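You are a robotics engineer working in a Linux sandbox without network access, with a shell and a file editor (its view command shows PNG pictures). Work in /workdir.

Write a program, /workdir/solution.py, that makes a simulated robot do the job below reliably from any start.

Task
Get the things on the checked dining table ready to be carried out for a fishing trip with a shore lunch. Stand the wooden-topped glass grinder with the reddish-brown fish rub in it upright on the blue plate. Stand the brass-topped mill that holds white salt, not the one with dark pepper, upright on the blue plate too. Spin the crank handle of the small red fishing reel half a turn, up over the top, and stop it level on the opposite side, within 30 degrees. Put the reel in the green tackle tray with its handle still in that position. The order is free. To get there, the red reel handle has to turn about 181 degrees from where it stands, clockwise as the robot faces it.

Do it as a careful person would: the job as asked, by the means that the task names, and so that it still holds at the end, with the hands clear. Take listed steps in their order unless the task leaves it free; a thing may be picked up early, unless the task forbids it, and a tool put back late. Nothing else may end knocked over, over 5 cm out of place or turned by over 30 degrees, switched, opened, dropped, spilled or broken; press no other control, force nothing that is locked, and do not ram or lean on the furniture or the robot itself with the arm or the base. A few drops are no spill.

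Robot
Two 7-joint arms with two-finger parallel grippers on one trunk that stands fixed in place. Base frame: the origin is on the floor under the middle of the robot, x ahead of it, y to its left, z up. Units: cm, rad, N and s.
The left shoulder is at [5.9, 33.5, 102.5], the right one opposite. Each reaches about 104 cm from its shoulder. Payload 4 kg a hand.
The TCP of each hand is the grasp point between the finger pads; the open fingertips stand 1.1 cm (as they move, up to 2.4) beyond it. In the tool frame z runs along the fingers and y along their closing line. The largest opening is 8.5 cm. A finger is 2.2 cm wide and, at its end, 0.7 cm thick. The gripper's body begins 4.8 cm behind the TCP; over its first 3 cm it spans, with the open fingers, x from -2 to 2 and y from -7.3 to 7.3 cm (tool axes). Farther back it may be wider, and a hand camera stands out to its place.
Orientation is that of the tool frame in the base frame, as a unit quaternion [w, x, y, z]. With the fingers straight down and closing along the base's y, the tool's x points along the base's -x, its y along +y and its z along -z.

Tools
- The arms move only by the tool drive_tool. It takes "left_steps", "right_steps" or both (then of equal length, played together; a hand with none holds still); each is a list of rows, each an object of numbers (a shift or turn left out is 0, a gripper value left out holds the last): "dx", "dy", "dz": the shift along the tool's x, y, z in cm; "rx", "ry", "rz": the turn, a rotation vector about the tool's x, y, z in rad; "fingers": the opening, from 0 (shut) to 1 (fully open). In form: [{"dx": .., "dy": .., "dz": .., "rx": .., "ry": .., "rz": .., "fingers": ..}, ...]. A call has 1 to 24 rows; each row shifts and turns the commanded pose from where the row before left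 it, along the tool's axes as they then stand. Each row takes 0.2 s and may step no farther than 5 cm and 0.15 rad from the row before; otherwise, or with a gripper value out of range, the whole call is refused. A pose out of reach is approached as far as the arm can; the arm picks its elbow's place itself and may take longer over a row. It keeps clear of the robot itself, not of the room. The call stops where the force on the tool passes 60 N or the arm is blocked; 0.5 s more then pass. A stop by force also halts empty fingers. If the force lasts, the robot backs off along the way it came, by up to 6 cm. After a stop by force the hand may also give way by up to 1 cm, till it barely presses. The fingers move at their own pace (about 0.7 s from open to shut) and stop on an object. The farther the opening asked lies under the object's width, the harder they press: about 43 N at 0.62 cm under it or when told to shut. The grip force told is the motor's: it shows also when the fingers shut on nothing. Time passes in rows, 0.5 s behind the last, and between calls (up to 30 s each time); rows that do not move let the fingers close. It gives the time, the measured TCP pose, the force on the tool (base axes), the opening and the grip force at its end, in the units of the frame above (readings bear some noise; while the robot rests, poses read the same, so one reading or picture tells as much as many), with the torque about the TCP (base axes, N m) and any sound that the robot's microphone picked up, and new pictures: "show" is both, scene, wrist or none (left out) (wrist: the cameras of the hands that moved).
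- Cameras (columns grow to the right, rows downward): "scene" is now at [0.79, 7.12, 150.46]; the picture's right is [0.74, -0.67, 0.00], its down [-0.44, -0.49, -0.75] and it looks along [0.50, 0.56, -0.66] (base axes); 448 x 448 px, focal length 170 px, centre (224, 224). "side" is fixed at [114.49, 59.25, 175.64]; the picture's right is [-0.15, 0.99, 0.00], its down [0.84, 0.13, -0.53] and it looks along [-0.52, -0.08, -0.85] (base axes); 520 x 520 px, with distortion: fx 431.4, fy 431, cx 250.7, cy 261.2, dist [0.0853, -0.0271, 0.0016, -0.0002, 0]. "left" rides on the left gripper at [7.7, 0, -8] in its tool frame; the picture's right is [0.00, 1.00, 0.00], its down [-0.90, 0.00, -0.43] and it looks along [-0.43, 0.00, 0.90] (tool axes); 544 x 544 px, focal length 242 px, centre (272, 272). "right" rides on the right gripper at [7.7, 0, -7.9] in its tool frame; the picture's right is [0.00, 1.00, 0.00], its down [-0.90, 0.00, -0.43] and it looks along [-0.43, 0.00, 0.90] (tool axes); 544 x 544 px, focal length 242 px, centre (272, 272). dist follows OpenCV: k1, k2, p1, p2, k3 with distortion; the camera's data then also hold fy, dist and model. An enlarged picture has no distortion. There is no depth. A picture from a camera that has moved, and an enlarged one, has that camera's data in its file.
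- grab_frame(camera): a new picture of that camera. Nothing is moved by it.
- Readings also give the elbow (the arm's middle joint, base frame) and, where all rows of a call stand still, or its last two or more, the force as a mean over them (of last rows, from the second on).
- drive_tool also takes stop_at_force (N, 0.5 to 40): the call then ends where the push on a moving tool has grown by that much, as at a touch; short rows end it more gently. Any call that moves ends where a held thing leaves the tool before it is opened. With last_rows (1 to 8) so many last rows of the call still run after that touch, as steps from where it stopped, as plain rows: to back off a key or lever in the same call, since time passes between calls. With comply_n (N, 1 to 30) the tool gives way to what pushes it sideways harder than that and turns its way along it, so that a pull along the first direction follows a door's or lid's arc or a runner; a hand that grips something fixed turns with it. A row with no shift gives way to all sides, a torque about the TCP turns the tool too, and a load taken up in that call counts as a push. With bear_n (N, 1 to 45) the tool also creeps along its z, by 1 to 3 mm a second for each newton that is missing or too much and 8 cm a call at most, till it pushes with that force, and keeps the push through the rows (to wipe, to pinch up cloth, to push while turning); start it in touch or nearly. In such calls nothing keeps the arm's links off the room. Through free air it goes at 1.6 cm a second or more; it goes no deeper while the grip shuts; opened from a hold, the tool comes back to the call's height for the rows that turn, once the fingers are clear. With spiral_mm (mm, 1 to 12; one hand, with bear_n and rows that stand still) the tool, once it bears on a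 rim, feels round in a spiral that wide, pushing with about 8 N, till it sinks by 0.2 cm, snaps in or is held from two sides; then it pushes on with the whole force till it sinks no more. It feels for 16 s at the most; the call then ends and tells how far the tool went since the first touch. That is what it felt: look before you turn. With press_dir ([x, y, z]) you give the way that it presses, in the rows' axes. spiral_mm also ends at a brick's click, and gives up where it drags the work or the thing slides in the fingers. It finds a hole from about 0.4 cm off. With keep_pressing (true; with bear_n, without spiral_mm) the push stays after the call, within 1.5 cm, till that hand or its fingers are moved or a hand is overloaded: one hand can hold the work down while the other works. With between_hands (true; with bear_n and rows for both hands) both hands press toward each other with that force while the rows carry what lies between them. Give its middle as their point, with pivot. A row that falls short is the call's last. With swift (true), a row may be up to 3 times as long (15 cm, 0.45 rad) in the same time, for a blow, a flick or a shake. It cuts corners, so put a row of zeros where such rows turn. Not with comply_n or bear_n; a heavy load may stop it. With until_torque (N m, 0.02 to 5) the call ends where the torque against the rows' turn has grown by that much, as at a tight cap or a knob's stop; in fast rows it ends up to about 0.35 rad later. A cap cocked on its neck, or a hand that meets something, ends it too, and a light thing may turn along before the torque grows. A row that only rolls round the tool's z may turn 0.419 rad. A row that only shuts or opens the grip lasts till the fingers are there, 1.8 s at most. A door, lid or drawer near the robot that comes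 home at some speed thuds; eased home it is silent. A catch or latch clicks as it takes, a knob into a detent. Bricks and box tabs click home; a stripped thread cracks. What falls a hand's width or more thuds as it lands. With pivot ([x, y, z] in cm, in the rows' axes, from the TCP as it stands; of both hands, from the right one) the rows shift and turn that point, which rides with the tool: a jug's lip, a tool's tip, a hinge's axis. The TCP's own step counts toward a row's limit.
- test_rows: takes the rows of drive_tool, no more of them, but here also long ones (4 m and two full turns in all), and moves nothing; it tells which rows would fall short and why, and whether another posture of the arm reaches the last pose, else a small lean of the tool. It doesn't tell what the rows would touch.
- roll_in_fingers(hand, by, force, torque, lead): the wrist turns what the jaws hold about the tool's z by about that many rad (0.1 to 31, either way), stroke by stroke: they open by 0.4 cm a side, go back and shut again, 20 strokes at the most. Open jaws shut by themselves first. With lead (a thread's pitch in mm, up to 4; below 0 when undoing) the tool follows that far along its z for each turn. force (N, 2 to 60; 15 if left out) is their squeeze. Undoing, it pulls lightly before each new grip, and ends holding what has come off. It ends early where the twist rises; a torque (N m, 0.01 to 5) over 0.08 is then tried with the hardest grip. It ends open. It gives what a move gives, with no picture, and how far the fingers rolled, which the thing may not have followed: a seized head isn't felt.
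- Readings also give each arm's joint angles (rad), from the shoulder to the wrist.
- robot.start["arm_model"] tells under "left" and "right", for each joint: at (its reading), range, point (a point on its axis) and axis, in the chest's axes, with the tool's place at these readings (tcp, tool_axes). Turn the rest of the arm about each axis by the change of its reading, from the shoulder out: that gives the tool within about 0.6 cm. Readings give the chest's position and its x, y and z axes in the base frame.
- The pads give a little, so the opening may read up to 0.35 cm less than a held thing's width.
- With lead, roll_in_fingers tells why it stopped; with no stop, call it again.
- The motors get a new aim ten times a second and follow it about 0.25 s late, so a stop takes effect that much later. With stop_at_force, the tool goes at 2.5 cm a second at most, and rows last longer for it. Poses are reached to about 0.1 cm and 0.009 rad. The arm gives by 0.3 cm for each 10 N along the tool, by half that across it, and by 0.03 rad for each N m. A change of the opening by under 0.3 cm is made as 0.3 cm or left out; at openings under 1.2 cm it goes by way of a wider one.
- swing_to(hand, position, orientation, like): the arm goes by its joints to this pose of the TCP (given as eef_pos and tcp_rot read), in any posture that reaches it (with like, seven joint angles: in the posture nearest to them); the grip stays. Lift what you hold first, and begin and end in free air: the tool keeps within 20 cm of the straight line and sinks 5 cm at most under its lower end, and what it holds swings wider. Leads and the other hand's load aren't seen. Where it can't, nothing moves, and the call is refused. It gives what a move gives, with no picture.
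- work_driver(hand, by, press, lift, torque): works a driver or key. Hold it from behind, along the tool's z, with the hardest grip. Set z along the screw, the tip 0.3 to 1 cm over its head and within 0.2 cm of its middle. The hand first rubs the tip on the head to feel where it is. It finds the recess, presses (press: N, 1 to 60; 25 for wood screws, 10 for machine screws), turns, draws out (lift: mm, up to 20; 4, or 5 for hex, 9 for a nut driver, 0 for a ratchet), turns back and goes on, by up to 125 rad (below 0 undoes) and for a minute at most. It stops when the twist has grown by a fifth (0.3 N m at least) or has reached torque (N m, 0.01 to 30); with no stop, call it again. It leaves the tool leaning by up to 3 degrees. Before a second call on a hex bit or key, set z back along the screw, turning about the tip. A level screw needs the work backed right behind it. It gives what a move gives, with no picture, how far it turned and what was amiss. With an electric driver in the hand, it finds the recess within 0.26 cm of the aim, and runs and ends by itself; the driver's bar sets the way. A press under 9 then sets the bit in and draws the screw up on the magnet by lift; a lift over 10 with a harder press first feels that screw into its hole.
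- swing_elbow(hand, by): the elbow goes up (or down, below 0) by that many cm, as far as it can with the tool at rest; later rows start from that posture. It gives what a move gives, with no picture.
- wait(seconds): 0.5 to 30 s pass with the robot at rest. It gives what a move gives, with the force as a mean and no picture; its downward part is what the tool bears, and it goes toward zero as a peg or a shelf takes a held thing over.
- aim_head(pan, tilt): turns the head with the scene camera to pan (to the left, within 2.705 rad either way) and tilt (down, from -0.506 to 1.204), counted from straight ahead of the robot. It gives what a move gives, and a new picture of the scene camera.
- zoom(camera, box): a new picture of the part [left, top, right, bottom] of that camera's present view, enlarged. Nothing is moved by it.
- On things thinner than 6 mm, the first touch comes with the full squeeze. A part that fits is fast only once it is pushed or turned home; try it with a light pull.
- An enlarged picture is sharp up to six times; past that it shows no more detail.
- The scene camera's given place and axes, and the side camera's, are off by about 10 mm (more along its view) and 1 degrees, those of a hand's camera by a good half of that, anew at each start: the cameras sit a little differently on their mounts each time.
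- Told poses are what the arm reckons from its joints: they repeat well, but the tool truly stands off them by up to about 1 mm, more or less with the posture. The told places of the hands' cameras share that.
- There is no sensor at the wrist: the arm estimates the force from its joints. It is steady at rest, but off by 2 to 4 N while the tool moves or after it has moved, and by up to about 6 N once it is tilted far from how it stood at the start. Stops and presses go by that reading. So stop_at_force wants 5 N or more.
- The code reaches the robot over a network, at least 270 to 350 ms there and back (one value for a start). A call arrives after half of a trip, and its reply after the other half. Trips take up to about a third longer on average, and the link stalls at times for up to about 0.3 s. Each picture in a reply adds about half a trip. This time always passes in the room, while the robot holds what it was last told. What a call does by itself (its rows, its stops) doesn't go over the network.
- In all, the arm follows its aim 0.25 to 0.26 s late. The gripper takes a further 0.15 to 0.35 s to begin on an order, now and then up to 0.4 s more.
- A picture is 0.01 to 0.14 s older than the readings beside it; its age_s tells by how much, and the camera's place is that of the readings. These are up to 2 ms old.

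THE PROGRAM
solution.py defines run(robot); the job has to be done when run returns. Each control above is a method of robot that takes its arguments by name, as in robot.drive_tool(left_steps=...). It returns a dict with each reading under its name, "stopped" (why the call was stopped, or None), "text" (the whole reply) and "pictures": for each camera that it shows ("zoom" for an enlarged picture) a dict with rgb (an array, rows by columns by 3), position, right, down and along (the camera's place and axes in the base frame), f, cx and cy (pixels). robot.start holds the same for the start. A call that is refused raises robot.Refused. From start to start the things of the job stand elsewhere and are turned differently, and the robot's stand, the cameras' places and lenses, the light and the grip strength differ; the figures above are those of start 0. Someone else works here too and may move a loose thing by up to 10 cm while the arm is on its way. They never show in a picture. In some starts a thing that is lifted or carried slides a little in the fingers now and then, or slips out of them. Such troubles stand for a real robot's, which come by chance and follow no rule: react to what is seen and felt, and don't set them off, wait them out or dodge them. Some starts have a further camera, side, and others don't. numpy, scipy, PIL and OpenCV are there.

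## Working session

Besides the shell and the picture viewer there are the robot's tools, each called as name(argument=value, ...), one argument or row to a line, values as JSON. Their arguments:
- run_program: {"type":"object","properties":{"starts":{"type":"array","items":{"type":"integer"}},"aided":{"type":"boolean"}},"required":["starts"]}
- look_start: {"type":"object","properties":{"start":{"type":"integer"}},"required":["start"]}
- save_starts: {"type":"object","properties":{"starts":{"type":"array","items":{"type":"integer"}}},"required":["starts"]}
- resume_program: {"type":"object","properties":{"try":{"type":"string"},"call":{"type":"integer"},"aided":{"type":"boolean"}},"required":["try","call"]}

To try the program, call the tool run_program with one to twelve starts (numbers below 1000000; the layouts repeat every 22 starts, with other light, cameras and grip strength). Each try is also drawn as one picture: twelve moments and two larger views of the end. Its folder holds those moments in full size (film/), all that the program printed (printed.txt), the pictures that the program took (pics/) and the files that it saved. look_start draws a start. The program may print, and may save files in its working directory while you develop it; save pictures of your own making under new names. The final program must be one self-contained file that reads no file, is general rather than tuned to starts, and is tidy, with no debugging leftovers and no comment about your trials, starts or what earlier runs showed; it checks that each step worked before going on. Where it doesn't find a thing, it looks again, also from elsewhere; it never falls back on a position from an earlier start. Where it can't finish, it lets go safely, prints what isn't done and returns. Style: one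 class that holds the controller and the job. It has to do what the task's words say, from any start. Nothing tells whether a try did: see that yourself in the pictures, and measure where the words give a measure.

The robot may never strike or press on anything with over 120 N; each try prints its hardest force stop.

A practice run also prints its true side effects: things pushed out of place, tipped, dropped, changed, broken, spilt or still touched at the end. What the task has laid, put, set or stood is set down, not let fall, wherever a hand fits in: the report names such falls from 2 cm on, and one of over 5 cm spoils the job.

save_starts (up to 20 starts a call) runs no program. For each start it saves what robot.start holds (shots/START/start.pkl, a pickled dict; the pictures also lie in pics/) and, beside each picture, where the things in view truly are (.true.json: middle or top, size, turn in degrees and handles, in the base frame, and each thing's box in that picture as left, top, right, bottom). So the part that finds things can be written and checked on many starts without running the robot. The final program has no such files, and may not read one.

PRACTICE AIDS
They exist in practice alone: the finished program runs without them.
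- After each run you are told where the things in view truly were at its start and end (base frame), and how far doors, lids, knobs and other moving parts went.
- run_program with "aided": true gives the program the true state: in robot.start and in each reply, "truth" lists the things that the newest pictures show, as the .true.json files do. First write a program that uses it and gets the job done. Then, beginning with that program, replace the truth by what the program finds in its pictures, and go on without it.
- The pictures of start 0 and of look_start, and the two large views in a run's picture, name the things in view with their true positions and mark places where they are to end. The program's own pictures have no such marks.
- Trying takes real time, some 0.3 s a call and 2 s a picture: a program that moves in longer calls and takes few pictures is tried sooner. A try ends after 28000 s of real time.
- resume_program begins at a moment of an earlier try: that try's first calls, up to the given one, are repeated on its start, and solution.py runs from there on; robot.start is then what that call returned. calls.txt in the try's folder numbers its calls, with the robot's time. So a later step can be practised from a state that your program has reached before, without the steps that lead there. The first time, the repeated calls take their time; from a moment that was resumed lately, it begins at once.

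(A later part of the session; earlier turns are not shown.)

```bash
cd /workdir && cat src/b_vision.py
```

```text
# ---------------------------------------------------------------- pictures

def make_view(camera, picture, tool=None, gap=None):
    """A picture with its camera's told pose and, for a hand's camera, the tool's pose and opening."""
    rgb, focal, centre = picture["rgb"], picture["f"], np.array([picture["cx"], picture["cy"]])
    if picture.get("dist") is not None:
        lens = np.array([[focal, 0, centre[0]], [0, picture.get("fy", focal), centre[1]], [0, 0, 1]])
        plain = np.array([[focal, 0, centre[0]], [0, focal, centre[1]], [0, 0, 1]])
        rgb = cv2.undistort(rgb, lens, np.asarray(picture["dist"], float), None, plain)
    axes = np.column_stack([picture["right"], picture["down"], picture["along"]])
    told = np.array(picture["position"], float), Rotation.from_matrix(axes).as_matrix()
    view = SimpleNamespace(camera=camera, rgb=rgb, focal=focal, centre=centre - 0.5, told=told, pose=told,
                           tool=tool, gap=gap)
    mark_hand(view)
    return view


def remount(view, mount):
    """Correct the told pose by the camera's shift and turn on its mount."""
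    view.pose = compose(view.told, (mount[:3], turn(mount[3:])))


def mark_hand(view):
    """Note which pixels the camera's own gripper leaves open."""
    hidden = np.zeros(view.rgb.shape[:2], np.uint8)
    if view.tool is not None:
        for points in hand_outline(view.gap):
            paint(hidden, project(view, view.tool[0] + points @ view.tool[1].T), 1)
    view.open = 1 - hidden.astype(np.float32)


def project(view, points):
    local = (points - view.pose[0]) @ view.pose[1]
    return view.centre + view.focal * local[..., :2] / np.maximum(local[..., 2:], 0.5)


def depth_of(view, point):
    return (point - view.pose[0]) @ view.pose[1][:, 2]


def on_plane(view, pixels, z):
    """Where the pixels' rays meet the level plane at height z."""
    slopes = (pixels - view.centre) / view.focal
    rays = np.concatenate([slopes, np.ones_like(slopes[..., :1])], -1) @ view.pose[1].T
    return view.pose[0] + rays * (z - view.pose[0][2]) / rays[..., 2:]


def sample(view, image, points):
    """The image's values at a 2D array of points; 0 outside of it."""
    pixels = np.clip(project(view, points), -9, 9999).astype(np.float32)
    return cv2.remap(image, pixels[..., 0], pixels[..., 1], cv2.INTER_LINEAR)


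def paint(canvas, pixels, value):
    """Fill the convex hull of the pixels."""
    hull = cv2.convexHull(np.round(np.clip(pixels, -4000, 4000) * 16).astype(np.int32))
    cv2.fillConvexPoly(canvas, hull, value, cv2.LINE_8, 4)


def blur(image, sigma):
    return cv2.GaussianBlur(image, (0, 0), sigma)


def tints(logs):
    """Redness, blueness and lightness from logarithmic colour."""
    return np.stack([logs[..., 0] - logs[..., 1], logs[..., 2] - logs[..., 1], logs[..., 1]], -1)


def mark_colours(view, cloth):
    """Balance the picture on the cloth's half-tone checks and rate each pixel for the things' colours."""
    tint = tints(np.log(blur(view.rgb.astype(np.float32), 0.7) + 6))
    grid = plane_grid(view.pose[0] - 70, view.pose[0] + 70, 0.7, cloth.z)
    shade, plain = cloth_shades(cloth, grid)
    usable = (shade == 1) & plain & on_cloth(cloth, grid) & (sample(view, view.open, grid) > 0.99)
    seen = sample(view, tint, grid)[usable]
    white = np.array([0.25, -0.05, 5.0])
    for spread in (0.25, 0.12):
        alike = np.all(np.abs(seen - white)[:, :2] < spread, axis=1)
        if alike.sum() > 30:
            white = np.median(seen[alike], axis=0)
    view.tint = (tint - white - [0.03, -0.15, 0.2]).astype(np.float32)
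    red, blue = view.tint[..., 0], view.tint[..., 1]
    view.colours = {
        "red": expit((red + 0.6 * np.minimum(blue, 0) - 0.6) / 0.12),
        "green": expit((-red - 0.2) / 0.06) * expit((-blue - 0.05) / 0.06),
        "blue": expit((blue - 0.36) / 0.05),
        "brass": expit((-blue - 0.5) / 0.08) * expit((red + 0.1) / 0.05) * expit((0.8 - red) / 0.05),
        "wood": expit((-blue - 0.14) / 0.04) * expit((blue + 0.62) / 0.06)
                * expit((red - 0.02) / 0.04) * expit((0.55 - red) / 0.05),
    }


# ---------------------------------------------------------------- the checked cloth

def find_checks(view, z):
    """Pixels of the middles of the cloth's whole blue checks."""
    step = 0.2
    grid = plane_grid(view.pose[0] - 120, view.pose[0] + 120, step, z)
    rgb = sample(view, view.rgb.astype(np.float32), grid) + 9
    seen = sample(view, view.open, grid) > 0.99
    blue = ((rgb[..., 2] > 1.22 * rgb[..., 0]) & seen).astype(np.uint8)
    blue = cv2.morphologyEx(blue, cv2.MORPH_OPEN, np.ones((3, 3), np.uint8))
    cut_off = cv2.dilate((~seen).astype(np.uint8), np.ones((7, 7), np.uint8))
    middles = []
    for contour in cv2.findContours(blue, cv2.RETR_EXTERNAL, cv2.CHAIN_APPROX_NONE)[0]:
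        short, long = np.sort(cv2.minAreaRect(contour)[1]) * step
        moments = cv2.moments(contour)
        square = 4 < short and long < min(7, short + 0.7) and moments["m00"] * step ** 2 > 0.85 * short * long
        if square and not cut_off[contour[:, 0, 1], contour[:, 0, 0]].any():
            middles.append(grid[0, 0] + step * np.array([moments["m01"], moments["m10"], 0]) / moments["m00"])
    return project(view, np.reshape(middles, (-1, 3)))


def find_pad_marks(views):
    """Find the light strips beside the open finger pads: points in the tool frame, and their pixels."""
    view = views[0]
    light = np.log(blur(np.mean([v.rgb[..., 1] for v in views], axis=0).astype(np.float32), 0.6) + 10)
    along, across = np.linspace(-2.2, 0.7, 16), np.linspace(4.52, 4.86, 6)
    edges = [(box((1.1,), (4.4 * side,), along), [0, 0.06 * side, 0]) for side in (1, -1)]
    edges += [(box((1.1,), across * side, (-2.55,)), [0, 0, 0.09]) for side in (1, -1)]
    best = np.zeros(3)
    for step in (0.07, 0.015):
        shifts = best + box(*[step * np.arange(-7, 8)] * 3)
        contrast = 0
        for points, inward in edges:
            bright, dark = (sample(view, light, view.tool[0] + (shifts[:, None] + points + offset) @ view.tool[1].T)
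                            for offset in (np.array(inward), -np.array(inward)))
            contrast = contrast + np.mean(bright - dark, axis=1) / len(edges)
        best = shifts[np.argmax(contrast)]
    if contrast.max() < 0.2:
        return np.zeros((0, 3)), np.zeros((0, 2))
    marks = box((1.1,), (-4.4, 4.4), (-2.55, 0.7))
    return marks, project(view, view.tool[0] + (marks + best) @ view.tool[1].T)


def calibrate(views):
    """Find each hand camera's seat on its mount, and the cloth, from checks seen in several views."""
    checks = [find_checks(view, USUAL_TABLE_HEIGHT) for view in views]
    eyes = np.concatenate([np.tile(view.pose[0], (len(found), 1)) for view, found in zip(views, checks)])
    own = {hand: [view for view in views if view.camera == hand] for hand in HANDS}
    usual = np.r_[np.zeros(12), USUAL_TABLE_HEIGHT]
    spread = np.r_[np.tile([0.6, 0.6, 0.9, 0.01, 0.01, 0.01], 2), 2.0]

    def places(unknowns):
        for view in views:
            remount(view, unknowns[:6] if view.camera == HANDS[0] else unknowns[6:12])
        return np.concatenate([on_plane(view, found, unknowns[12]) for view, found in zip(views, checks)])

    def errors(unknowns, pairs, pad_marks):
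        points = places(unknowns)
        blurring = np.sum((points - eyes) ** 2, axis=1)[pairs].mean(axis=1, keepdims=True) / 150 ** 2
        terms = [(points[pairs[:, 0], :2] - points[pairs[:, 1], :2]) / blurring, (unknowns - usual) / spread]
        for hand, (marks, pixels) in pad_marks.items():
            view = own[hand][0]
            terms += [project(view, view.tool[0] + marks @ view.tool[1].T) - pixels] * 6
        return np.concatenate([term.ravel() for term in terms])

    unknowns, pad_marks = usual, {}
    for gate in (3.5, 1.5, 0.7):
        pairs = cKDTree(places(unknowns)).query_pairs(gate, output_type="ndarray")
        if len(pairs) < 40:
            raise Trouble("too little of the checked cloth is in view")
        if gate < 1:
            pad_marks = {hand: find_pad_marks(own[hand]) for hand in HANDS}
        unknowns = least_squares(errors, unknowns, loss="soft_l1", x_scale=spread, args=(pairs, pad_marks)).x
    points = places(unknowns)
    return dict(zip(HANDS, unknowns[:12].reshape(2, 6))), fit_cloth(points[np.unique(pairs)])


def fit_cloth(checks):
    """The lattice of the blue checks, and how far it extends."""
    points = checks[:, :2]
    pairs = cKDTree(points).query_pairs(13, output_type="ndarray")
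    steps = (points[pairs[:, 0]] - points[pairs[:, 1]]) @ [1, 1j]
    steps = steps[np.abs(steps) > 8]
    basis = np.median(np.abs(steps)) * turn(np.angle(np.mean(steps ** 4)) / 4 * UP)[:2, :2].T
    origin = points[np.argmin(np.linalg.norm(points - points.mean(axis=0), axis=1))]
    for _ in range(3):
        cells = np.round((points - origin) @ np.linalg.inv(basis))
        solution = np.linalg.lstsq(np.c_[cells, np.ones(len(cells))], points, rcond=None)[0]
        basis, origin = solution[:2], solution[2]
    return SimpleNamespace(z=checks[0, 2], origin=origin, to_cells=np.linalg.inv(basis),
                           low=cells.min(axis=0) - 0.25, high=cells.max(axis=0) + 0.25)


def cloth_shades(cloth, points):
    """The cloth's shade at the points (0 cream, 1 half-tone, 2 blue), and where it is clear of a border."""
    cells = (points[..., :2] - cloth.origin) @ cloth.to_cells
    offset = np.abs(cells - np.round(cells))
    return (offset < 0.25).sum(axis=-1), np.all(np.abs(offset - 0.25) > 0.035, axis=-1)


def on_cloth(cloth, points, beyond=0.0):
    """Whether the points lie among the blue checks that were seen, or within so many periods of them."""
    cells = (points[..., :2] - cloth.origin) @ cloth.to_cells
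    return np.all((cells > cloth.low - beyond) & (cells < cloth.high + beyond), axis=-1)


def bare_cloth(view, cloth, grid, ignored):
    """Where on the table's grid this view shows the cloth's pattern, and where it can tell at all."""
    seen = (sample(view, view.open * (1 - ignored), grid) > 0.99) & on_cloth(cloth, grid, 0.5)
    shade, plain = cloth_shades(cloth, grid)
    usable = seen & plain
    if any(np.sum(usable & (shade == k)) < 50 for k in range(3)):
        return np.zeros_like(seen), np.zeros_like(seen)
    actual = np.log(sample(view, blur(view.rgb.astype(np.float32), 0.7), grid) + 40)
    expected = np.array([np.median(actual[usable & (shade == k)], axis=0) for k in range(3)])[shade]
    weight = usable.astype(np.float32)[..., None]
    share = cv2.blur(weight, (11, 11))

    def mean(image):
        return cv2.blur(image * weight, (11, 11)) / (share[..., None] + 1e-6)

    def covariance(a, b):
        return (mean(a * b) - mean(a) * mean(b)).mean(axis=-1)

    own, model = covariance(actual, actual), covariance(expected, expected)
    matches = ((covariance(actual, expected) > 0.85 * np.sqrt(np.abs(own * model)))
               & (own < 2.2 * model) & (own > 0.3 * model) & (share > 0.35) & (model > 5e-4))
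    return seen & (cv2.dilate(matches.astype(np.uint8), np.ones((9, 9), np.uint8)) > 0), seen


def carve_heights(views, cloth, grid, things):
    """Heights over the grid of whatever hides the cloth from nearly all views, apart from the known things."""
    step = grid[1, 0, 0] - grid[0, 0, 0]
    maps = []
    for view in views:
        known = np.zeros(view.open.shape, np.uint8)
        for thing in things:
            paint(known, project(view, np.concatenate([points for _, points in parts_of(thing)])), 1)
        known = cv2.dilate(known, np.ones((7, 7), np.uint8))
        maps.append(np.dstack([*bare_cloth(view, cloth, grid, known), np.zeros(grid.shape[:2])]).astype(np.uint8))
    heights = np.zeros(grid.shape[:2])
    standing = on_cloth(cloth, grid)
    for height in np.arange(2.0, 26.0):
        counts = 0
        for view, bare in zip(views, maps):
            scale = (view.pose[0][2] - cloth.z) / (view.pose[0][2] - cloth.z - height)
            row, column = (1 - scale) * (view.pose[0][:2] - grid[0, 0, :2]) / step
            counts = counts + cv2.warpAffine(bare, np.array([[scale, 0, column], [0, scale, row]]), heights.shape[::-1],
                                             flags=cv2.INTER_NEAREST | cv2.WARP_INVERSE_MAP)
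        standing &= (counts[..., 0] <= 0.15 * counts[..., 1]) & (counts[..., 1] >= 2)
        heights[standing] = height + 0.5
    return heights


# ---------------------------------------------------------------- finding and fitting things

def draw(view, parts, shape, corner=(0, 0), scale=1.0):
    """Render parts, far ones first: each pixel gets its part's number, counted from 1."""
    canvas = np.zeros(shape, np.uint8)
    distances = [np.linalg.norm(points.mean(axis=0) - view.pose[0]) for _, points in parts]
    for k in np.argsort(distances)[::-1]:
        paint(canvas, (project(view, parts[k][1]) - corner) * scale, int(k) + 1)
    return canvas


def cut_window(view, thing, others, margin):
    """The view's colour evidence round the thing, with what the hand or nearer things hide left out."""
    points = np.concatenate([part for _, part in parts_of(thing)])
    depth = depth_of(view, points.mean(axis=0))
    if depth < 3:
        return None
    per_cm = view.focal / depth
    pixels = project(view, points)
    corner = pixels.min(axis=0) - margin * per_cm
    extent = pixels.max(axis=0) + margin * per_cm - corner
    scale = 170 / extent.max()
    size = tuple(int(n) + 1 for n in extent * scale)
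    warp = np.array([[scale, 0, -corner[0] * scale], [0, scale, -corner[1] * scale]])
    nearer = [part for other in others if other.kind not in ("plate", "tray") for part in parts_of(other)
              if 3 < depth_of(view, part[1].mean(axis=0)) < depth - 1.5]
    inside = cv2.warpAffine(np.ones_like(view.open), warp, size) * (draw(view, nearer, size[::-1], corner, scale) == 0)
    unhidden = cv2.warpAffine(view.open, warp, size)
    window = SimpleNamespace(view=view, corner=corner, scale=scale, shape=size[::-1], maps={})
    for colour in {colour for colour, _ in parts_of(thing)} - {None}:
        rating = cv2.warpAffine(view.colours[colour], warp, size)
        valid = inside * np.maximum(unhidden, rating > 0.7)
        sigma = max(0.5 * per_cm * scale, 3.0)
        surround = blur(rating * valid, sigma) / (blur(valid, sigma) + 1e-3)
        evidence = valid * (rating - surround + 0.3 * (rating - 0.5))
        window.maps[colour] = SimpleNamespace(rating=rating, valid=valid, evidence=evidence.ravel(), sigma=sigma)
    return window if inside.mean() > 0.15 else None


def agreement(windows, thing):
    """How well the thing's coloured parts cover their colours' evidence."""
    parts = parts_of(thing)
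    total = 0.0
    for window in windows:
        numbers = draw(window.view, parts, window.shape, window.corner, window.scale).ravel()
        for colour, maps in window.maps.items():
            sums = np.bincount(numbers, maps.evidence, len(parts) + 1)[1:]
            total += sum(value for value, part in zip(sums, parts) if part[0] == colour)
    return total


def quality(windows, thing, colour=None):
    """The share of the thing's visible coloured parts that shows the colour, less the share round them."""
    parts = parts_of(thing)
    colour = colour or parts[0][0]
    shows = np.array([False] + [part[0] == colour for part in parts])
    sums = np.zeros((2, 2))
    for window in windows:
        maps = window.maps[colour]
        inner = shows[draw(window.view, parts, window.shape, window.corner, window.scale)]
        rim = (blur(inner.astype(np.float32), maps.sigma) > 0.1) & ~inner
        sums += [[np.sum((maps.rating * maps.valid)[area]), np.sum(maps.valid[area])] for area in (inner, rim)]
    return sums[0, 0] / (sums[0, 1] + 30) - sums[1, 0] / (sums[1, 1] + 30)


def refine(views, thing, freedoms, others=(), reach=0.8):
    """Fit the thing to the views by a pattern search; each freedom moves it by about a cm for a unit."""
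    windows = [window for view in views if (window := cut_window(view, thing, others, 1.5 + 2 * reach))]
    best = agreement(windows, thing)
    step = reach
    while windows and step > 0.03:
        for _ in range(5):
            before = best
            for freedom, amount in product(freedoms, (step, -step)):
                trial = freedom(thing, amount)
                score = agreement(windows, trial)
                if score > best:
                    thing, best = trial, score
            if best == before:
                break
        step /= 2
    return changed(thing, quality=quality(windows, thing), score=best,
                   knob_quality=0.0 if thing.crank is None else quality(windows, thing, "wood"))


def sliding(direction):
    return lambda thing, amount: changed(thing, pose=shifted(thing.pose, amount * np.asarray(direction, float)))


def spinning(axis, about=(0, 0, 0), lever=4.0):
    """The freedom to turn about an axis of the base frame through a point of the thing's own frame."""
    def freedom(thing, amount):
        position, rotation = thing.pose
        turned = turn(np.asarray(axis) * amount / lever) @ rotation
        return changed(thing, pose=(position + (rotation - turned) @ about, turned))
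    return freedom


def cranking(thing, amount):
    return changed(thing, crank=thing.crank + amount / CRANK_RADIUS)


def level_freedoms(thing):
    """The ways in which a standing thing may have moved."""
    freedoms = [sliding((1, 0, 0)), sliding((0, 1, 0))]
    if thing.kind in ("tray", "reel"):
        freedoms.append(spinning(UP, lever=10.0 if thing.kind == "tray" else 4.0))
    return freedoms + ([] if thing.crank is None else [cranking])


def colour_peaks(views, cloth, colour, height, radius, least, near=None):
    """Places on the table where the views agree on a patch of this colour at this height, best first."""
    step = 0.5
    middle, half = (np.zeros(2), 135) if near is None else (near[:2], 16 + radius)
    grid = plane_grid(middle - half, middle + half, step, cloth.z + height)
    seen = [sample(view, view.open, grid) for view in views]
    total = sum(sample(view, view.colours[colour], grid) * weight for view, weight in zip(views, seen))
    disc = cv2.getStructuringElement(cv2.MORPH_ELLIPSE, (2 * int(radius / step) + 1,) * 2).astype(np.float32)
    total, count = (cv2.filter2D(image, -1, disc / disc.sum()) for image in (total, sum(seen)))
    rating = total / np.maximum(count, min(2.5, 0.6 * len(views))) * on_cloth(cloth, grid, 0.6)
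    peaks = []
    while rating.max() > least and len(peaks) < 5:
        peak = grid[np.unravel_index(np.argmax(rating), rating.shape)]
        rating[np.linalg.norm(grid - peak, axis=-1) < 2 * radius] = 0
        peaks.append(peak - height * UP)
    return peaks


def find_crank(views, reel, others=()):
    """Tell on which side of the reel the knob is and at what angle, and fit the whole reel."""
    trials = []
    for flip in (0, np.pi):
        side = changed(reel, pose=(reel.pose[0], reel.pose[1] @ turn(flip * UP)), crank=0.0)
        windows = [window for view in views if (window := cut_window(view, side, others, 3.0))]
        for angle in np.radians(np.arange(-90, 270, 12)):
            trial = changed(side, crank=angle)
            trials.append((quality(windows, trial, "wood"), trial))
    reel = max(trials, key=lambda trial: trial[0])[1]
    return refine(views, reel, level_freedoms(reel), others, reach=0.3)


# For each kind: the height and radius of its patch of colour, the least share of that patch,
# the turns to try, and the least quality of a fit.
SEARCHES = {
    "plate": (2.1, 9.0, 0.6, (0,), 0.35),
    "tray": (2.0, 7.0, 0.6, np.radians((0, 45, 90, 135)), 0.6),
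    "mill": (7.5, 2.5, 0.4, (0,), 0.35),
    "grinder": (10.0, 2.0, 0.3, (0,), 0.3),
    "reel": (4.0, 3.0, 0.25, np.radians((0, 45, 90, 135)), 0.45),
}


def find_standing(views, cloth, kind, others, near=None):
    """All standing things of this kind that the views show, best first."""
    height, radius, least, yaws, good = SEARCHES[kind]
    found = []
    for peak in colour_peaks(views, cloth, SHAPES[kind][0][0], height, radius, least, near):
        if kind == "grinder" and any(other.kind == "mill" and apart(other.pose[0], peak) < 4.5 for other in others):
            continue
        closest = sorted(views, key=lambda view: np.linalg.norm(view.pose[0] - peak))
        chosen = [view for view in closest if sample(view, view.open, (peak + height * UP)[None, None]) > 0.5][:6]
        fits = []
        for yaw in yaws:
            thing = thing_at(kind, peak + (1.5 * UP if kind == "mill" else 0), yaw)
            fits.append(refine(chosen[:3] if len(yaws) > 1 else chosen, thing, level_freedoms(thing), others + found, 1.0))
        thing = max(fits, key=lambda fit: fit.quality)
        rising = [] if kind in ("plate", "tray") else [sliding(UP)]
        thing = refine(chosen, thing, level_freedoms(thing) + rising, others + found, 0.5)
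        fresh = all(apart(thing.pose[0], other.pose[0]) > 3.5 for other in found)
        if thing.quality > good and fresh and -1.0 < thing.pose[0][2] - cloth.z < 3.2:
            found.append(find_crank(chosen, thing, others) if kind == "reel" else thing)
    return sorted(found, key=lambda thing: -thing.quality)


def filling(views, thing, others):
    """The tints that the views show through the glass of a grinder or mill."""
    glass = lathe((1.6, 1.0), (1.6, 3.8)) if thing.kind == "grinder" else lathe((2.7, 1.2), (2.7, 3.8))
    parts = [(None, thing.pose[0] + glass @ thing.pose[1].T), parts_of(thing)[0]]
    parts += [part for other in others if other.kind not in ("plate", "tray") for part in parts_of(other)]
    seen = [view.tint[(draw(view, [part for part in parts if depth_of(view, part[1][0]) > 3], view.open.shape) == 1)
                      & (view.open > 0)] for view in views if depth_of(view, parts[0][1][0]) > 3]
    return np.concatenate([np.zeros((0, 3))] + seen)
```

```bash
cd /workdir && cat test_vision.py && cat stats.py && cat base_dev.py && cat solution.py && cat montage.py
```

```text
import pickle,sys,glob,time
exec(open('src/a_head.py').read()+open('src/b_vision.py').read())
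from stats import full_truth
from montage import montage
def load(run):
    raw,truth=pickle.load(open(run+'/survey.pkl','rb'))
    V=[make_view(c,p,t,8.5) for c,p,t in raw if c in HANDS]
    mounts,cloth=calibrate(V)
    for v in V: mark_hand(v); mark_colours(v,cloth)
    return V,mounts,cloth,full_truth(truth)
NAMES={'plate':['enamel plate'],'tray':['sorting tray'],'mill':['brass salt mill','brass pepper mill'],'grinder':['spice grinder','salt grinder','pepper grinder'],'reel':['casting reel']}
def compare(t,truth):
    n=min(NAMES[t.kind],key=lambda n:apart(truth[n]['centre'],t.pose[0])); T=truth[n]
    e=t.pose[0]-np.r_[T['centre'][:2],T['foot_top_z'][0]]
    s='%-18s err %s q %.2f'%(n,np.round(e,2),t.quality)
    if t.kind=='tray': s+=' yaw %.1f'%((np.degrees(heading_of(t.pose[1][:,0]))-T['yaw']+90)%180-90)
    if t.kind=='reel': s+=' yaw %.1f crank %.0f kq %.2f'%(np.degrees(wrap(heading_of(t.pose[1][:,0])-np.radians(T['yaw']))),np.degrees(t.crank),t.knob_quality)
    return s
if __name__=='__main__':
  for run in sys.argv[1:]:
    t0=time.time(); V,mounts,cloth,truth=load(run); print(run,round(cloth.z,2),round(time.time()-t0,1))
    things=[]
    for kind in SEARCHES:
        F=find_standing(V,cloth,kind,things); things+=F
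    for t in things:
        s=compare(t,truth)
        if t.kind in('mill','grinder'):
            f=filling(V,t,[o for o in things if o is not t]); s+=' n %d r %s l %s'%(len(f),np.round(np.percentile(f[:,0],[25,50,75,90]),2),np.round(np.percentile(f[:,2],[25,50,75]),2))
        print('  ',s)
    print('  ',round(time.time()-t0,1))
from hull_dev import *
import glob
a=np.linspace(0,2*np.pi,20,endpoint=False)
def lathe(prof): return np.concatenate([np.c_[r*np.cos(a),r*np.sin(a),z+0*a] for r,z in prof])
def axle(prof,x=0,z=4): return np.concatenate([np.c_[x+r*np.cos(a),y+0*a,z+r*np.sin(a)] for r,y in prof])
GR=[('top',lathe([(1.9,8.4),(2.35,9.3),(2.4,10.3),(1.9,11.2),(.5,11.7)])),('neck',lathe([(2.2,5.5),(1.9,8.2)])),('content',lathe([(1.9,.4),(1.9,5)]))]
MI=[('dome',lathe([(3.5,5.3),(3.5,5.8),(2.2,6.7),(.7,7.1)])),('body',lathe([(3.1,.7),(3.1,5.2)]))]
MOD={'spice grinder':GR,'salt grinder':GR,'pepper grinder':GR,'brass salt mill':MI,'brass pepper mill':MI,
'casting reel':[('disc',axle([(2.9,-2.8),(2.9,-1.9)],0,3.8)),('disc',axle([(2.9,2.8),(2.9,1.9)],0,3.8)),('spool',axle([(2.3,-1.9),(2.3,1.9)],0,3.8)),('knob',axle([(.35,-4.8),(.72,-6.1),(.35,-6.7)],-2.3)),('hub',axle([(.85,-2.8),(.85,-4.7)]))],
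'enamel plate':[('all',lathe([(11,2.1)]))],'sorting tray':[('all',np.array([[11,8,3],[-11,8,3],[11,-8,3],[-11,-8,3.]]))],
'candle glass':[('all',lathe([(3,0),(3.9,3),(3,7)]))],'mill stand':[('all',np.array([[7.5,5,2],[-7.5,5,2],[7.5,-5,2],[-7.5,-5,2.]]))],
'napkin holder':[('all',np.array([[x,y,z] for x in(-9,9) for y in(-4.4,4.4) for z in(0,19)]))]}
T0={t['name']:t for t in json.load(open('shots/0/pics/000_side.true.json'))['things']} if (json:=__import__('json')) else 0
def full_truth(truth):
    m=truth['brass salt mill']; m0=T0['brass salt mill']; dy=m['yaw']-m0['yaw']; R=Rot.from_euler('z',dy,degrees=True).as_matrix()
    out=dict(truth)
    for n in('salt grinder','pepper grinder','brass pepper mill','candle glass','mill stand','napkin holder'):
        if n not in out: out[n]=dict(T0[n],centre=list(np.array(m['centre'])+R@(np.array(T0[n]['centre'])-m0['centre'])),yaw=T0[n]['yaw']+dy)
    return out
def labels(v,truth):
    parts=[]
    for n,t in truth.items():
        if n in MOD:
            R=Rot.from_euler('z',t['yaw'],degrees=True).as_matrix(); p=np.r_[t['centre'][:2],t['foot_top_z'][0]]
            for k,P in MOD[n]:
                P=p+P@R.T
                if ((P-v.p)@v.R[:,2]).min()>3: parts.append((np.linalg.norm(P.mean(0)-v.p)+(50 if n in('mill stand','enamel plate','sorting tray') else 0),n+' '+k,v.project(P)))
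    lab=np.zeros(v.rgb.shape[:2],np.uint8); names={}
    for d,n,uv in sorted(parts,key=lambda x:-x[0]):
        i=names.setdefault(n,len(names)+1); cv2.fillConvexPoly(lab,cv2.convexHull(np.round(uv).astype(np.int32)),i)
    return lab,names
if __name__=='__main__':
    S={}; 
    for run in sorted(glob.glob('runs/009_*')):
        V,truth=load(run); truth=full_truth(truth); x,P=calibrate(V,False); L=lattice(P); M={'left':x[:6],'right':x[6:12]}
        for n,h,pic,pose,tr in pickle.load(open(run+'/close.pkl','rb')):
            v=View(h,pic); v.mount(M[h]); V.append(v)
        W=[]
        for v in V:
            k,on,sure=cloth(v,L,x[-1]); on[315:]=False
            lab,names=labels(v,truth); lab[315:]=0; free=cv2.dilate(lab,np.ones((9,9)))==0
            f=cv2.GaussianBlur(v.rgb.astype(np.float32),(0,0),0.7)+6
            w=np.median(f[(k==0)&on&sure&free],0); W.append(w); f=np.log(f/w)
            F=np.stack([f[...,0]-f[...,1],f[...,2]-f[...,1],f[...,1]],-1)
            for n,i in names.items():
                m=cv2.erode((lab==i).astype(np.uint8),np.ones((3,3)))>0
                if m.sum()>5: S.setdefault(n,[]).append(F[m][np.random.randint(m.sum(),size=100)])
            for i,n in enumerate(('cream','mauve','blue')):
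                m=(k==i)&on&sure&free; S.setdefault('~'+n,[]).append(F[m][np.random.randint(m.sum(),size=200)])
        print(run,round(x[-1],2),np.round(np.min(W,0)),np.round(np.max(W,0)))
    for n in sorted(S):
        F=np.concatenate(S[n]); q=np.percentile(F,[3,20,50,80,97],axis=0)
        print('%-26s'%n,' | '.join(' '.join('%5.2f'%u for u in q[:,j]) for j in range(3)))
    pickle.dump(S,open('v/stats.pkl','wb'))
import numpy as np, cv2, pickle, time
from scipy.spatial.transform import Rotation as Rot

def quat_to_mat(q): return Rot.from_quat([q[1],q[2],q[3],q[0]]).as_matrix()
def mat_to_quat(R):
    x,y,z,w=Rot.from_matrix(R).as_quat(); return [float(w),float(x),float(y),float(z)]
def tool_frame(heading,tilt,roll=0.0):
    """fingers lean by tilt toward heading, camera on the upper side"""
    h=np.array([np.cos(heading),np.sin(heading),0]); up=np.array([0,0,1.])
    z=np.sin(tilt)*h-np.cos(tilt)*up
    x=np.cos(tilt)*h+np.sin(tilt)*up
    R=np.column_stack([x,np.cross(z,x),z])
    return R@Rot.from_rotvec([0,0,roll]).as_matrix()
def project(pic,P):
    d=np.asarray(P,float)-pic['position']
    z=d@pic['along']
    return np.stack([pic['cx']+pic['f']*(d@pic['right'])/z,pic['cy']+pic['f']*(d@pic['down'])/z],-1)
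class Dev:
    def __init__(s,robot):
        s.r=robot; s.last=robot.start; s.truth={}; s.note(robot.start); s.n=0
    def note(s,rep):
        if 'left_eef_pos' in rep: s.last=rep
        for t in rep.get('truth',[]) or []: s.truth[t['name']]=t
        return rep
    def pose(s,h): return np.array(s.last[h+'_eef_pos']),quat_to_mat(s.last[h+'_tcp_rot'])
    def rows(s,h,way,step=4.0,turn=0.13):
        p,R=s.pose(h); rows=[]
        for p1,R1 in way:
            p1=np.asarray(p1,float)
            rv=Rot.from_matrix(R.T@R1).as_rotvec()
            n=max(1,int(np.ceil(max(np.linalg.norm(p1-p)/step,np.linalg.norm(rv)/turn))))
            d=(p1-p)/n; dr=rv/n
            for i in range(n):
                l=R.T@d
                rows.append(dict(dx=l[0],dy=l[1],dz=l[2],rx=dr[0],ry=dr[1],rz=dr[2]))
                R=R@Rot.from_rotvec(dr).as_matrix()
            p=p1
        return [{k:float(v) for k,v in r.items()} for r in rows]
    def path(s,h,way,step=4.0,turn=0.13,fingers=None,**kw):
        rows=s.rows(h,way,step,turn)
        if fingers is not None: rows[0]['fingers']=fingers
        for i in range(0,len(rows),24):
            rep=s.note(s.r.drive_tool(**{h+'_steps':rows[i:i+24]},**kw))
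            if rep['stopped']: print('stopped',rep['stopped']); break
        return rep
    def move(s,h,p,R=None,**kw):
        if R is None: R=s.pose(h)[1]
        return s.path(h,[(p,R)],**kw)
    def grip(s,h,f,**kw):
        return s.note(s.r.drive_tool(**{h+'_steps':[{'fingers':float(f)}]},**kw))
    def swing(s,h,p,R,like=None):
        kw={} if like is None else {'like':[float(v) for v in like]}
        return s.note(s.r.swing_to(hand=h,position=[float(v) for v in p],orientation=mat_to_quat(R),**kw))
    def frame(s,cam):
        return s.note(s.r.grab_frame(camera=cam))['pictures'][cam]
    def zoom_at(s,cam,pic,P,half):
        u,v=project(pic,P); z=(np.asarray(P)-pic['position'])@pic['along']; r=half*pic['f']/z
        W=pic['rgb'].shape[0]
        u=np.clip(u,r,W-r); v=np.clip(v,r,W-r)
        return s.note(s.r.zoom(camera=cam,box=[int(u-r),int(v-r),int(u+r),int(v+r)]))['pictures']['zoom']
    def save(s,name,pic):
        pickle.dump((pic,s.truth),open(name+'.pkl','wb')); cv2.imwrite(name+'.png',pic['rgb'][:,:,::-1])
import numpy as np, cv2, pickle, time
from scipy.spatial.transform import Rotation as Rot

def quat_to_mat(q): return Rot.from_quat([q[1],q[2],q[3],q[0]]).as_matrix()
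def mat_to_quat(R):
    x,y,z,w=Rot.from_matrix(R).as_quat(); return [float(w),float(x),float(y),float(z)]
def tool_frame(heading,tilt,roll=0.0):
    """fingers lean by tilt toward heading, camera on the upper side"""
    h=np.array([np.cos(heading),np.sin(heading),0]); up=np.array([0,0,1.])
    z=np.sin(tilt)*h-np.cos(tilt)*up
    x=np.cos(tilt)*h+np.sin(tilt)*up
    R=np.column_stack([x,np.cross(z,x),z])
    return R@Rot.from_rotvec([0,0,roll]).as_matrix()
def project(pic,P):
    d=np.asarray(P,float)-pic['position']
    z=d@pic['along']
    return np.stack([pic['cx']+pic['f']*(d@pic['right'])/z,pic['cy']+pic['f']*(d@pic['down'])/z],-1)
class Dev:
    def __init__(s,robot):
        s.r=robot; s.last=robot.start; s.truth={}; s.note(robot.start); s.n=0
    def note(s,rep):
        if 'left_eef_pos' in rep: s.last=rep
        for t in rep.get('truth',[]) or []: s.truth[t['name']]=t
        return rep
    def pose(s,h): return np.array(s.last[h+'_eef_pos']),quat_to_mat(s.last[h+'_tcp_rot'])
    def rows(s,h,way,step=4.0,turn=0.13):
        p,R=s.pose(h); rows=[]
        for p1,R1 in way:
            p1=np.asarray(p1,float)
            rv=Rot.from_matrix(R.T@R1).as_rotvec()
            n=max(1,int(np.ceil(max(np.linalg.norm(p1-p)/step,np.linalg.norm(rv)/turn))))
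            d=(p1-p)/n; dr=rv/n
            for i in range(n):
                l=R.T@d
                rows.append(dict(dx=l[0],dy=l[1],dz=l[2],rx=dr[0],ry=dr[1],rz=dr[2]))
                R=R@Rot.from_rotvec(dr).as_matrix()
            p=p1
        return [{k:float(v) for k,v in r.items()} for r in rows]
    def path(s,h,way,step=4.0,turn=0.13,fingers=None,**kw):
        rows=s.rows(h,way,step,turn)
        if fingers is not None: rows[0]['fingers']=fingers
        for i in range(0,len(rows),24):
            rep=s.note(s.r.drive_tool(**{h+'_steps':rows[i:i+24]},**kw))
            if rep['stopped']: print('stopped',rep['stopped']); break
        return rep
    def move(s,h,p,R=None,**kw):
        if R is None: R=s.pose(h)[1]
        return s.path(h,[(p,R)],**kw)
    def grip(s,h,f,**kw):
        return s.note(s.r.drive_tool(**{h+'_steps':[{'fingers':float(f)}]},**kw))
    def swing(s,h,p,R,like=None):
        kw={} if like is None else {'like':[float(v) for v in like]}
        return s.note(s.r.swing_to(hand=h,position=[float(v) for v in p],orientation=mat_to_quat(R),**kw))
    def frame(s,cam):
        return s.note(s.r.grab_frame(camera=cam))['pictures'][cam]
    def zoom_at(s,cam,pic,P,half):
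        u,v=project(pic,P); z=(np.asarray(P)-pic['position'])@pic['along']; r=half*pic['f']/z
        W=pic['rgb'].shape[0]
        u=np.clip(u,r,W-r); v=np.clip(v,r,W-r)
        return s.note(s.r.zoom(camera=cam,box=[int(u-r),int(v-r),int(u+r),int(v+r)]))['pictures']['zoom']
    def save(s,name,pic):
        pickle.dump((pic,s.truth),open(name+'.pkl','wb')); cv2.imwrite(name+'.png',pic['rgb'][:,:,::-1])
SH={'left':np.array([5.9,33.5,102.5]),'right':np.array([5.9,-33.5,102.5])}
def unit(a): return np.array([np.cos(a),np.sin(a),0])
def run(robot):
    d=Dev(robot); pan=robot.start['head pan, tilt'][0]; W=unit(0.8 if pan>0.6 else 0)*85; up=np.array([0,0,1.])
    az={h:np.arctan2(*(W-SH[h])[1::-1]) for h in SH}
    def camera_pose(h,a,r,z,heading,tilt):
        R=tool_frame(heading,tilt); c=SH[h]+r*unit(a); c[2]=z
        return c-R@np.array([7.7,0,-8]),R
    def like(h,a): return [a*(-1 if h=='left' else 1),0.4,0,1.6,0,0.3,0]
    sign={'left':1,'right':-1}; park={}
    plan=[(0.75,62,120,0.25,0.7),(0.4,56,114,0.15,0.95),(0.35,72,122,0.0,0.55),(-0.05,70,118,0.3,0.65),(-0.05,58,122,0.05,0.75)]
    for h in SH:
        p,R=d.pose(h); d.move(h,[p[0],p[1],max(p[2],110)])
    for h in SH:
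        da,r,z,dh,tilt=plan[0]; s=sign[h]
        park[h]=camera_pose(h,az[h]+s*da,r,z,az[h]+s*dh,tilt)
        r=d.swing(h,*park[h],like=like(h,az[h]+s*da))
    views=[]; close=[]
    for h in SH:
        s=sign[h]
        for k,(da,r,z,dh,tilt) in enumerate(plan):
            P=camera_pose(h,az[h]+s*da,r,z,az[h]+s*dh,tilt)
            if k: rep=d.move(h,*P,step=4.8,turn=0.14)
            pic=d.frame(h); views.append((h,pic,d.pose(h)))
        d.move(h,*park[h],step=4.8,turn=0.14)
    truth0=dict(d.truth)
    def shot(h,name):
        pic=d.frame(h); close.append((name,h,pic,d.pose(h),dict(d.truth)))
    def visit(h,name,z,looks):
        c=np.array(d.truth[name]['centre']); c[2]=z; a=np.arctan2(*(c-SH[h])[1::-1])
        for k,(da,tilt,back) in enumerate(looks):
            R=tool_frame(a+da,tilt); p=c-R[:,2]*back
            if k==0: d.move(h,[p[0],p[1],max(104,p[2])],R,step=4.8)
            d.move(h,p,R,step=4.8); shot(h,name)
        d.move(h,[p[0],p[1],106],R,step=4.8)
    visit('left','spice grinder',87,[(0,0.85,24),(0,0.85,12)])
    visit('left','brass salt mill',84,[(0.15,1.0,26),(0,1.1,13)])
    visit('left','enamel plate',80,[(0,0.9,20)])
    h='left' if pan>0.6 else 'right'
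    if h=='right': d.move('left',*park['left'],step=4.8)
    visit(h,'casting reel',82,[(-0.3,0.9,22),(0.3,0.8,14),(0,0.7,9)])
    visit(h,'sorting tray',80,[(0,0.8,18)])
    pickle.dump((views,truth0),open('survey.pkl','wb')); pickle.dump(close,open('close.pkl','wb'))
import sys, cv2, numpy as np
def montage(ims, cols, size=None, labels=None):
    if size: ims=[cv2.resize(i,size,interpolation=cv2.INTER_AREA if i.shape[1]>size[0] else cv2.INTER_CUBIC) for i in ims]
    h=max(i.shape[0] for i in ims); w=max(i.shape[1] for i in ims)
    rows=(len(ims)+cols-1)//cols
    out=np.zeros((rows*h,cols*w,3),np.uint8)
    for k,i in enumerate(ims):
        r,c=divmod(k,cols); out[r*h:r*h+i.shape[0],c*w:c*w+i.shape[1]]=i
        if labels: cv2.putText(out,str(labels[k]),(c*w+4,r*h+16),0,0.5,(0,255,255),1,cv2.LINE_AA)
    return out
if __name__=='__main__':
    o,cols,sz=sys.argv[1],int(sys.argv[2]),int(sys.argv[3])
    fs=sys.argv[4:]
    ims=[cv2.imread(f) for f in fs]
    cv2.imwrite(o,montage(ims,cols,(sz,sz) if sz else None,['/'.join(f.split('/')[-3:]).replace('/pics/',' ') for f in fs]))
```

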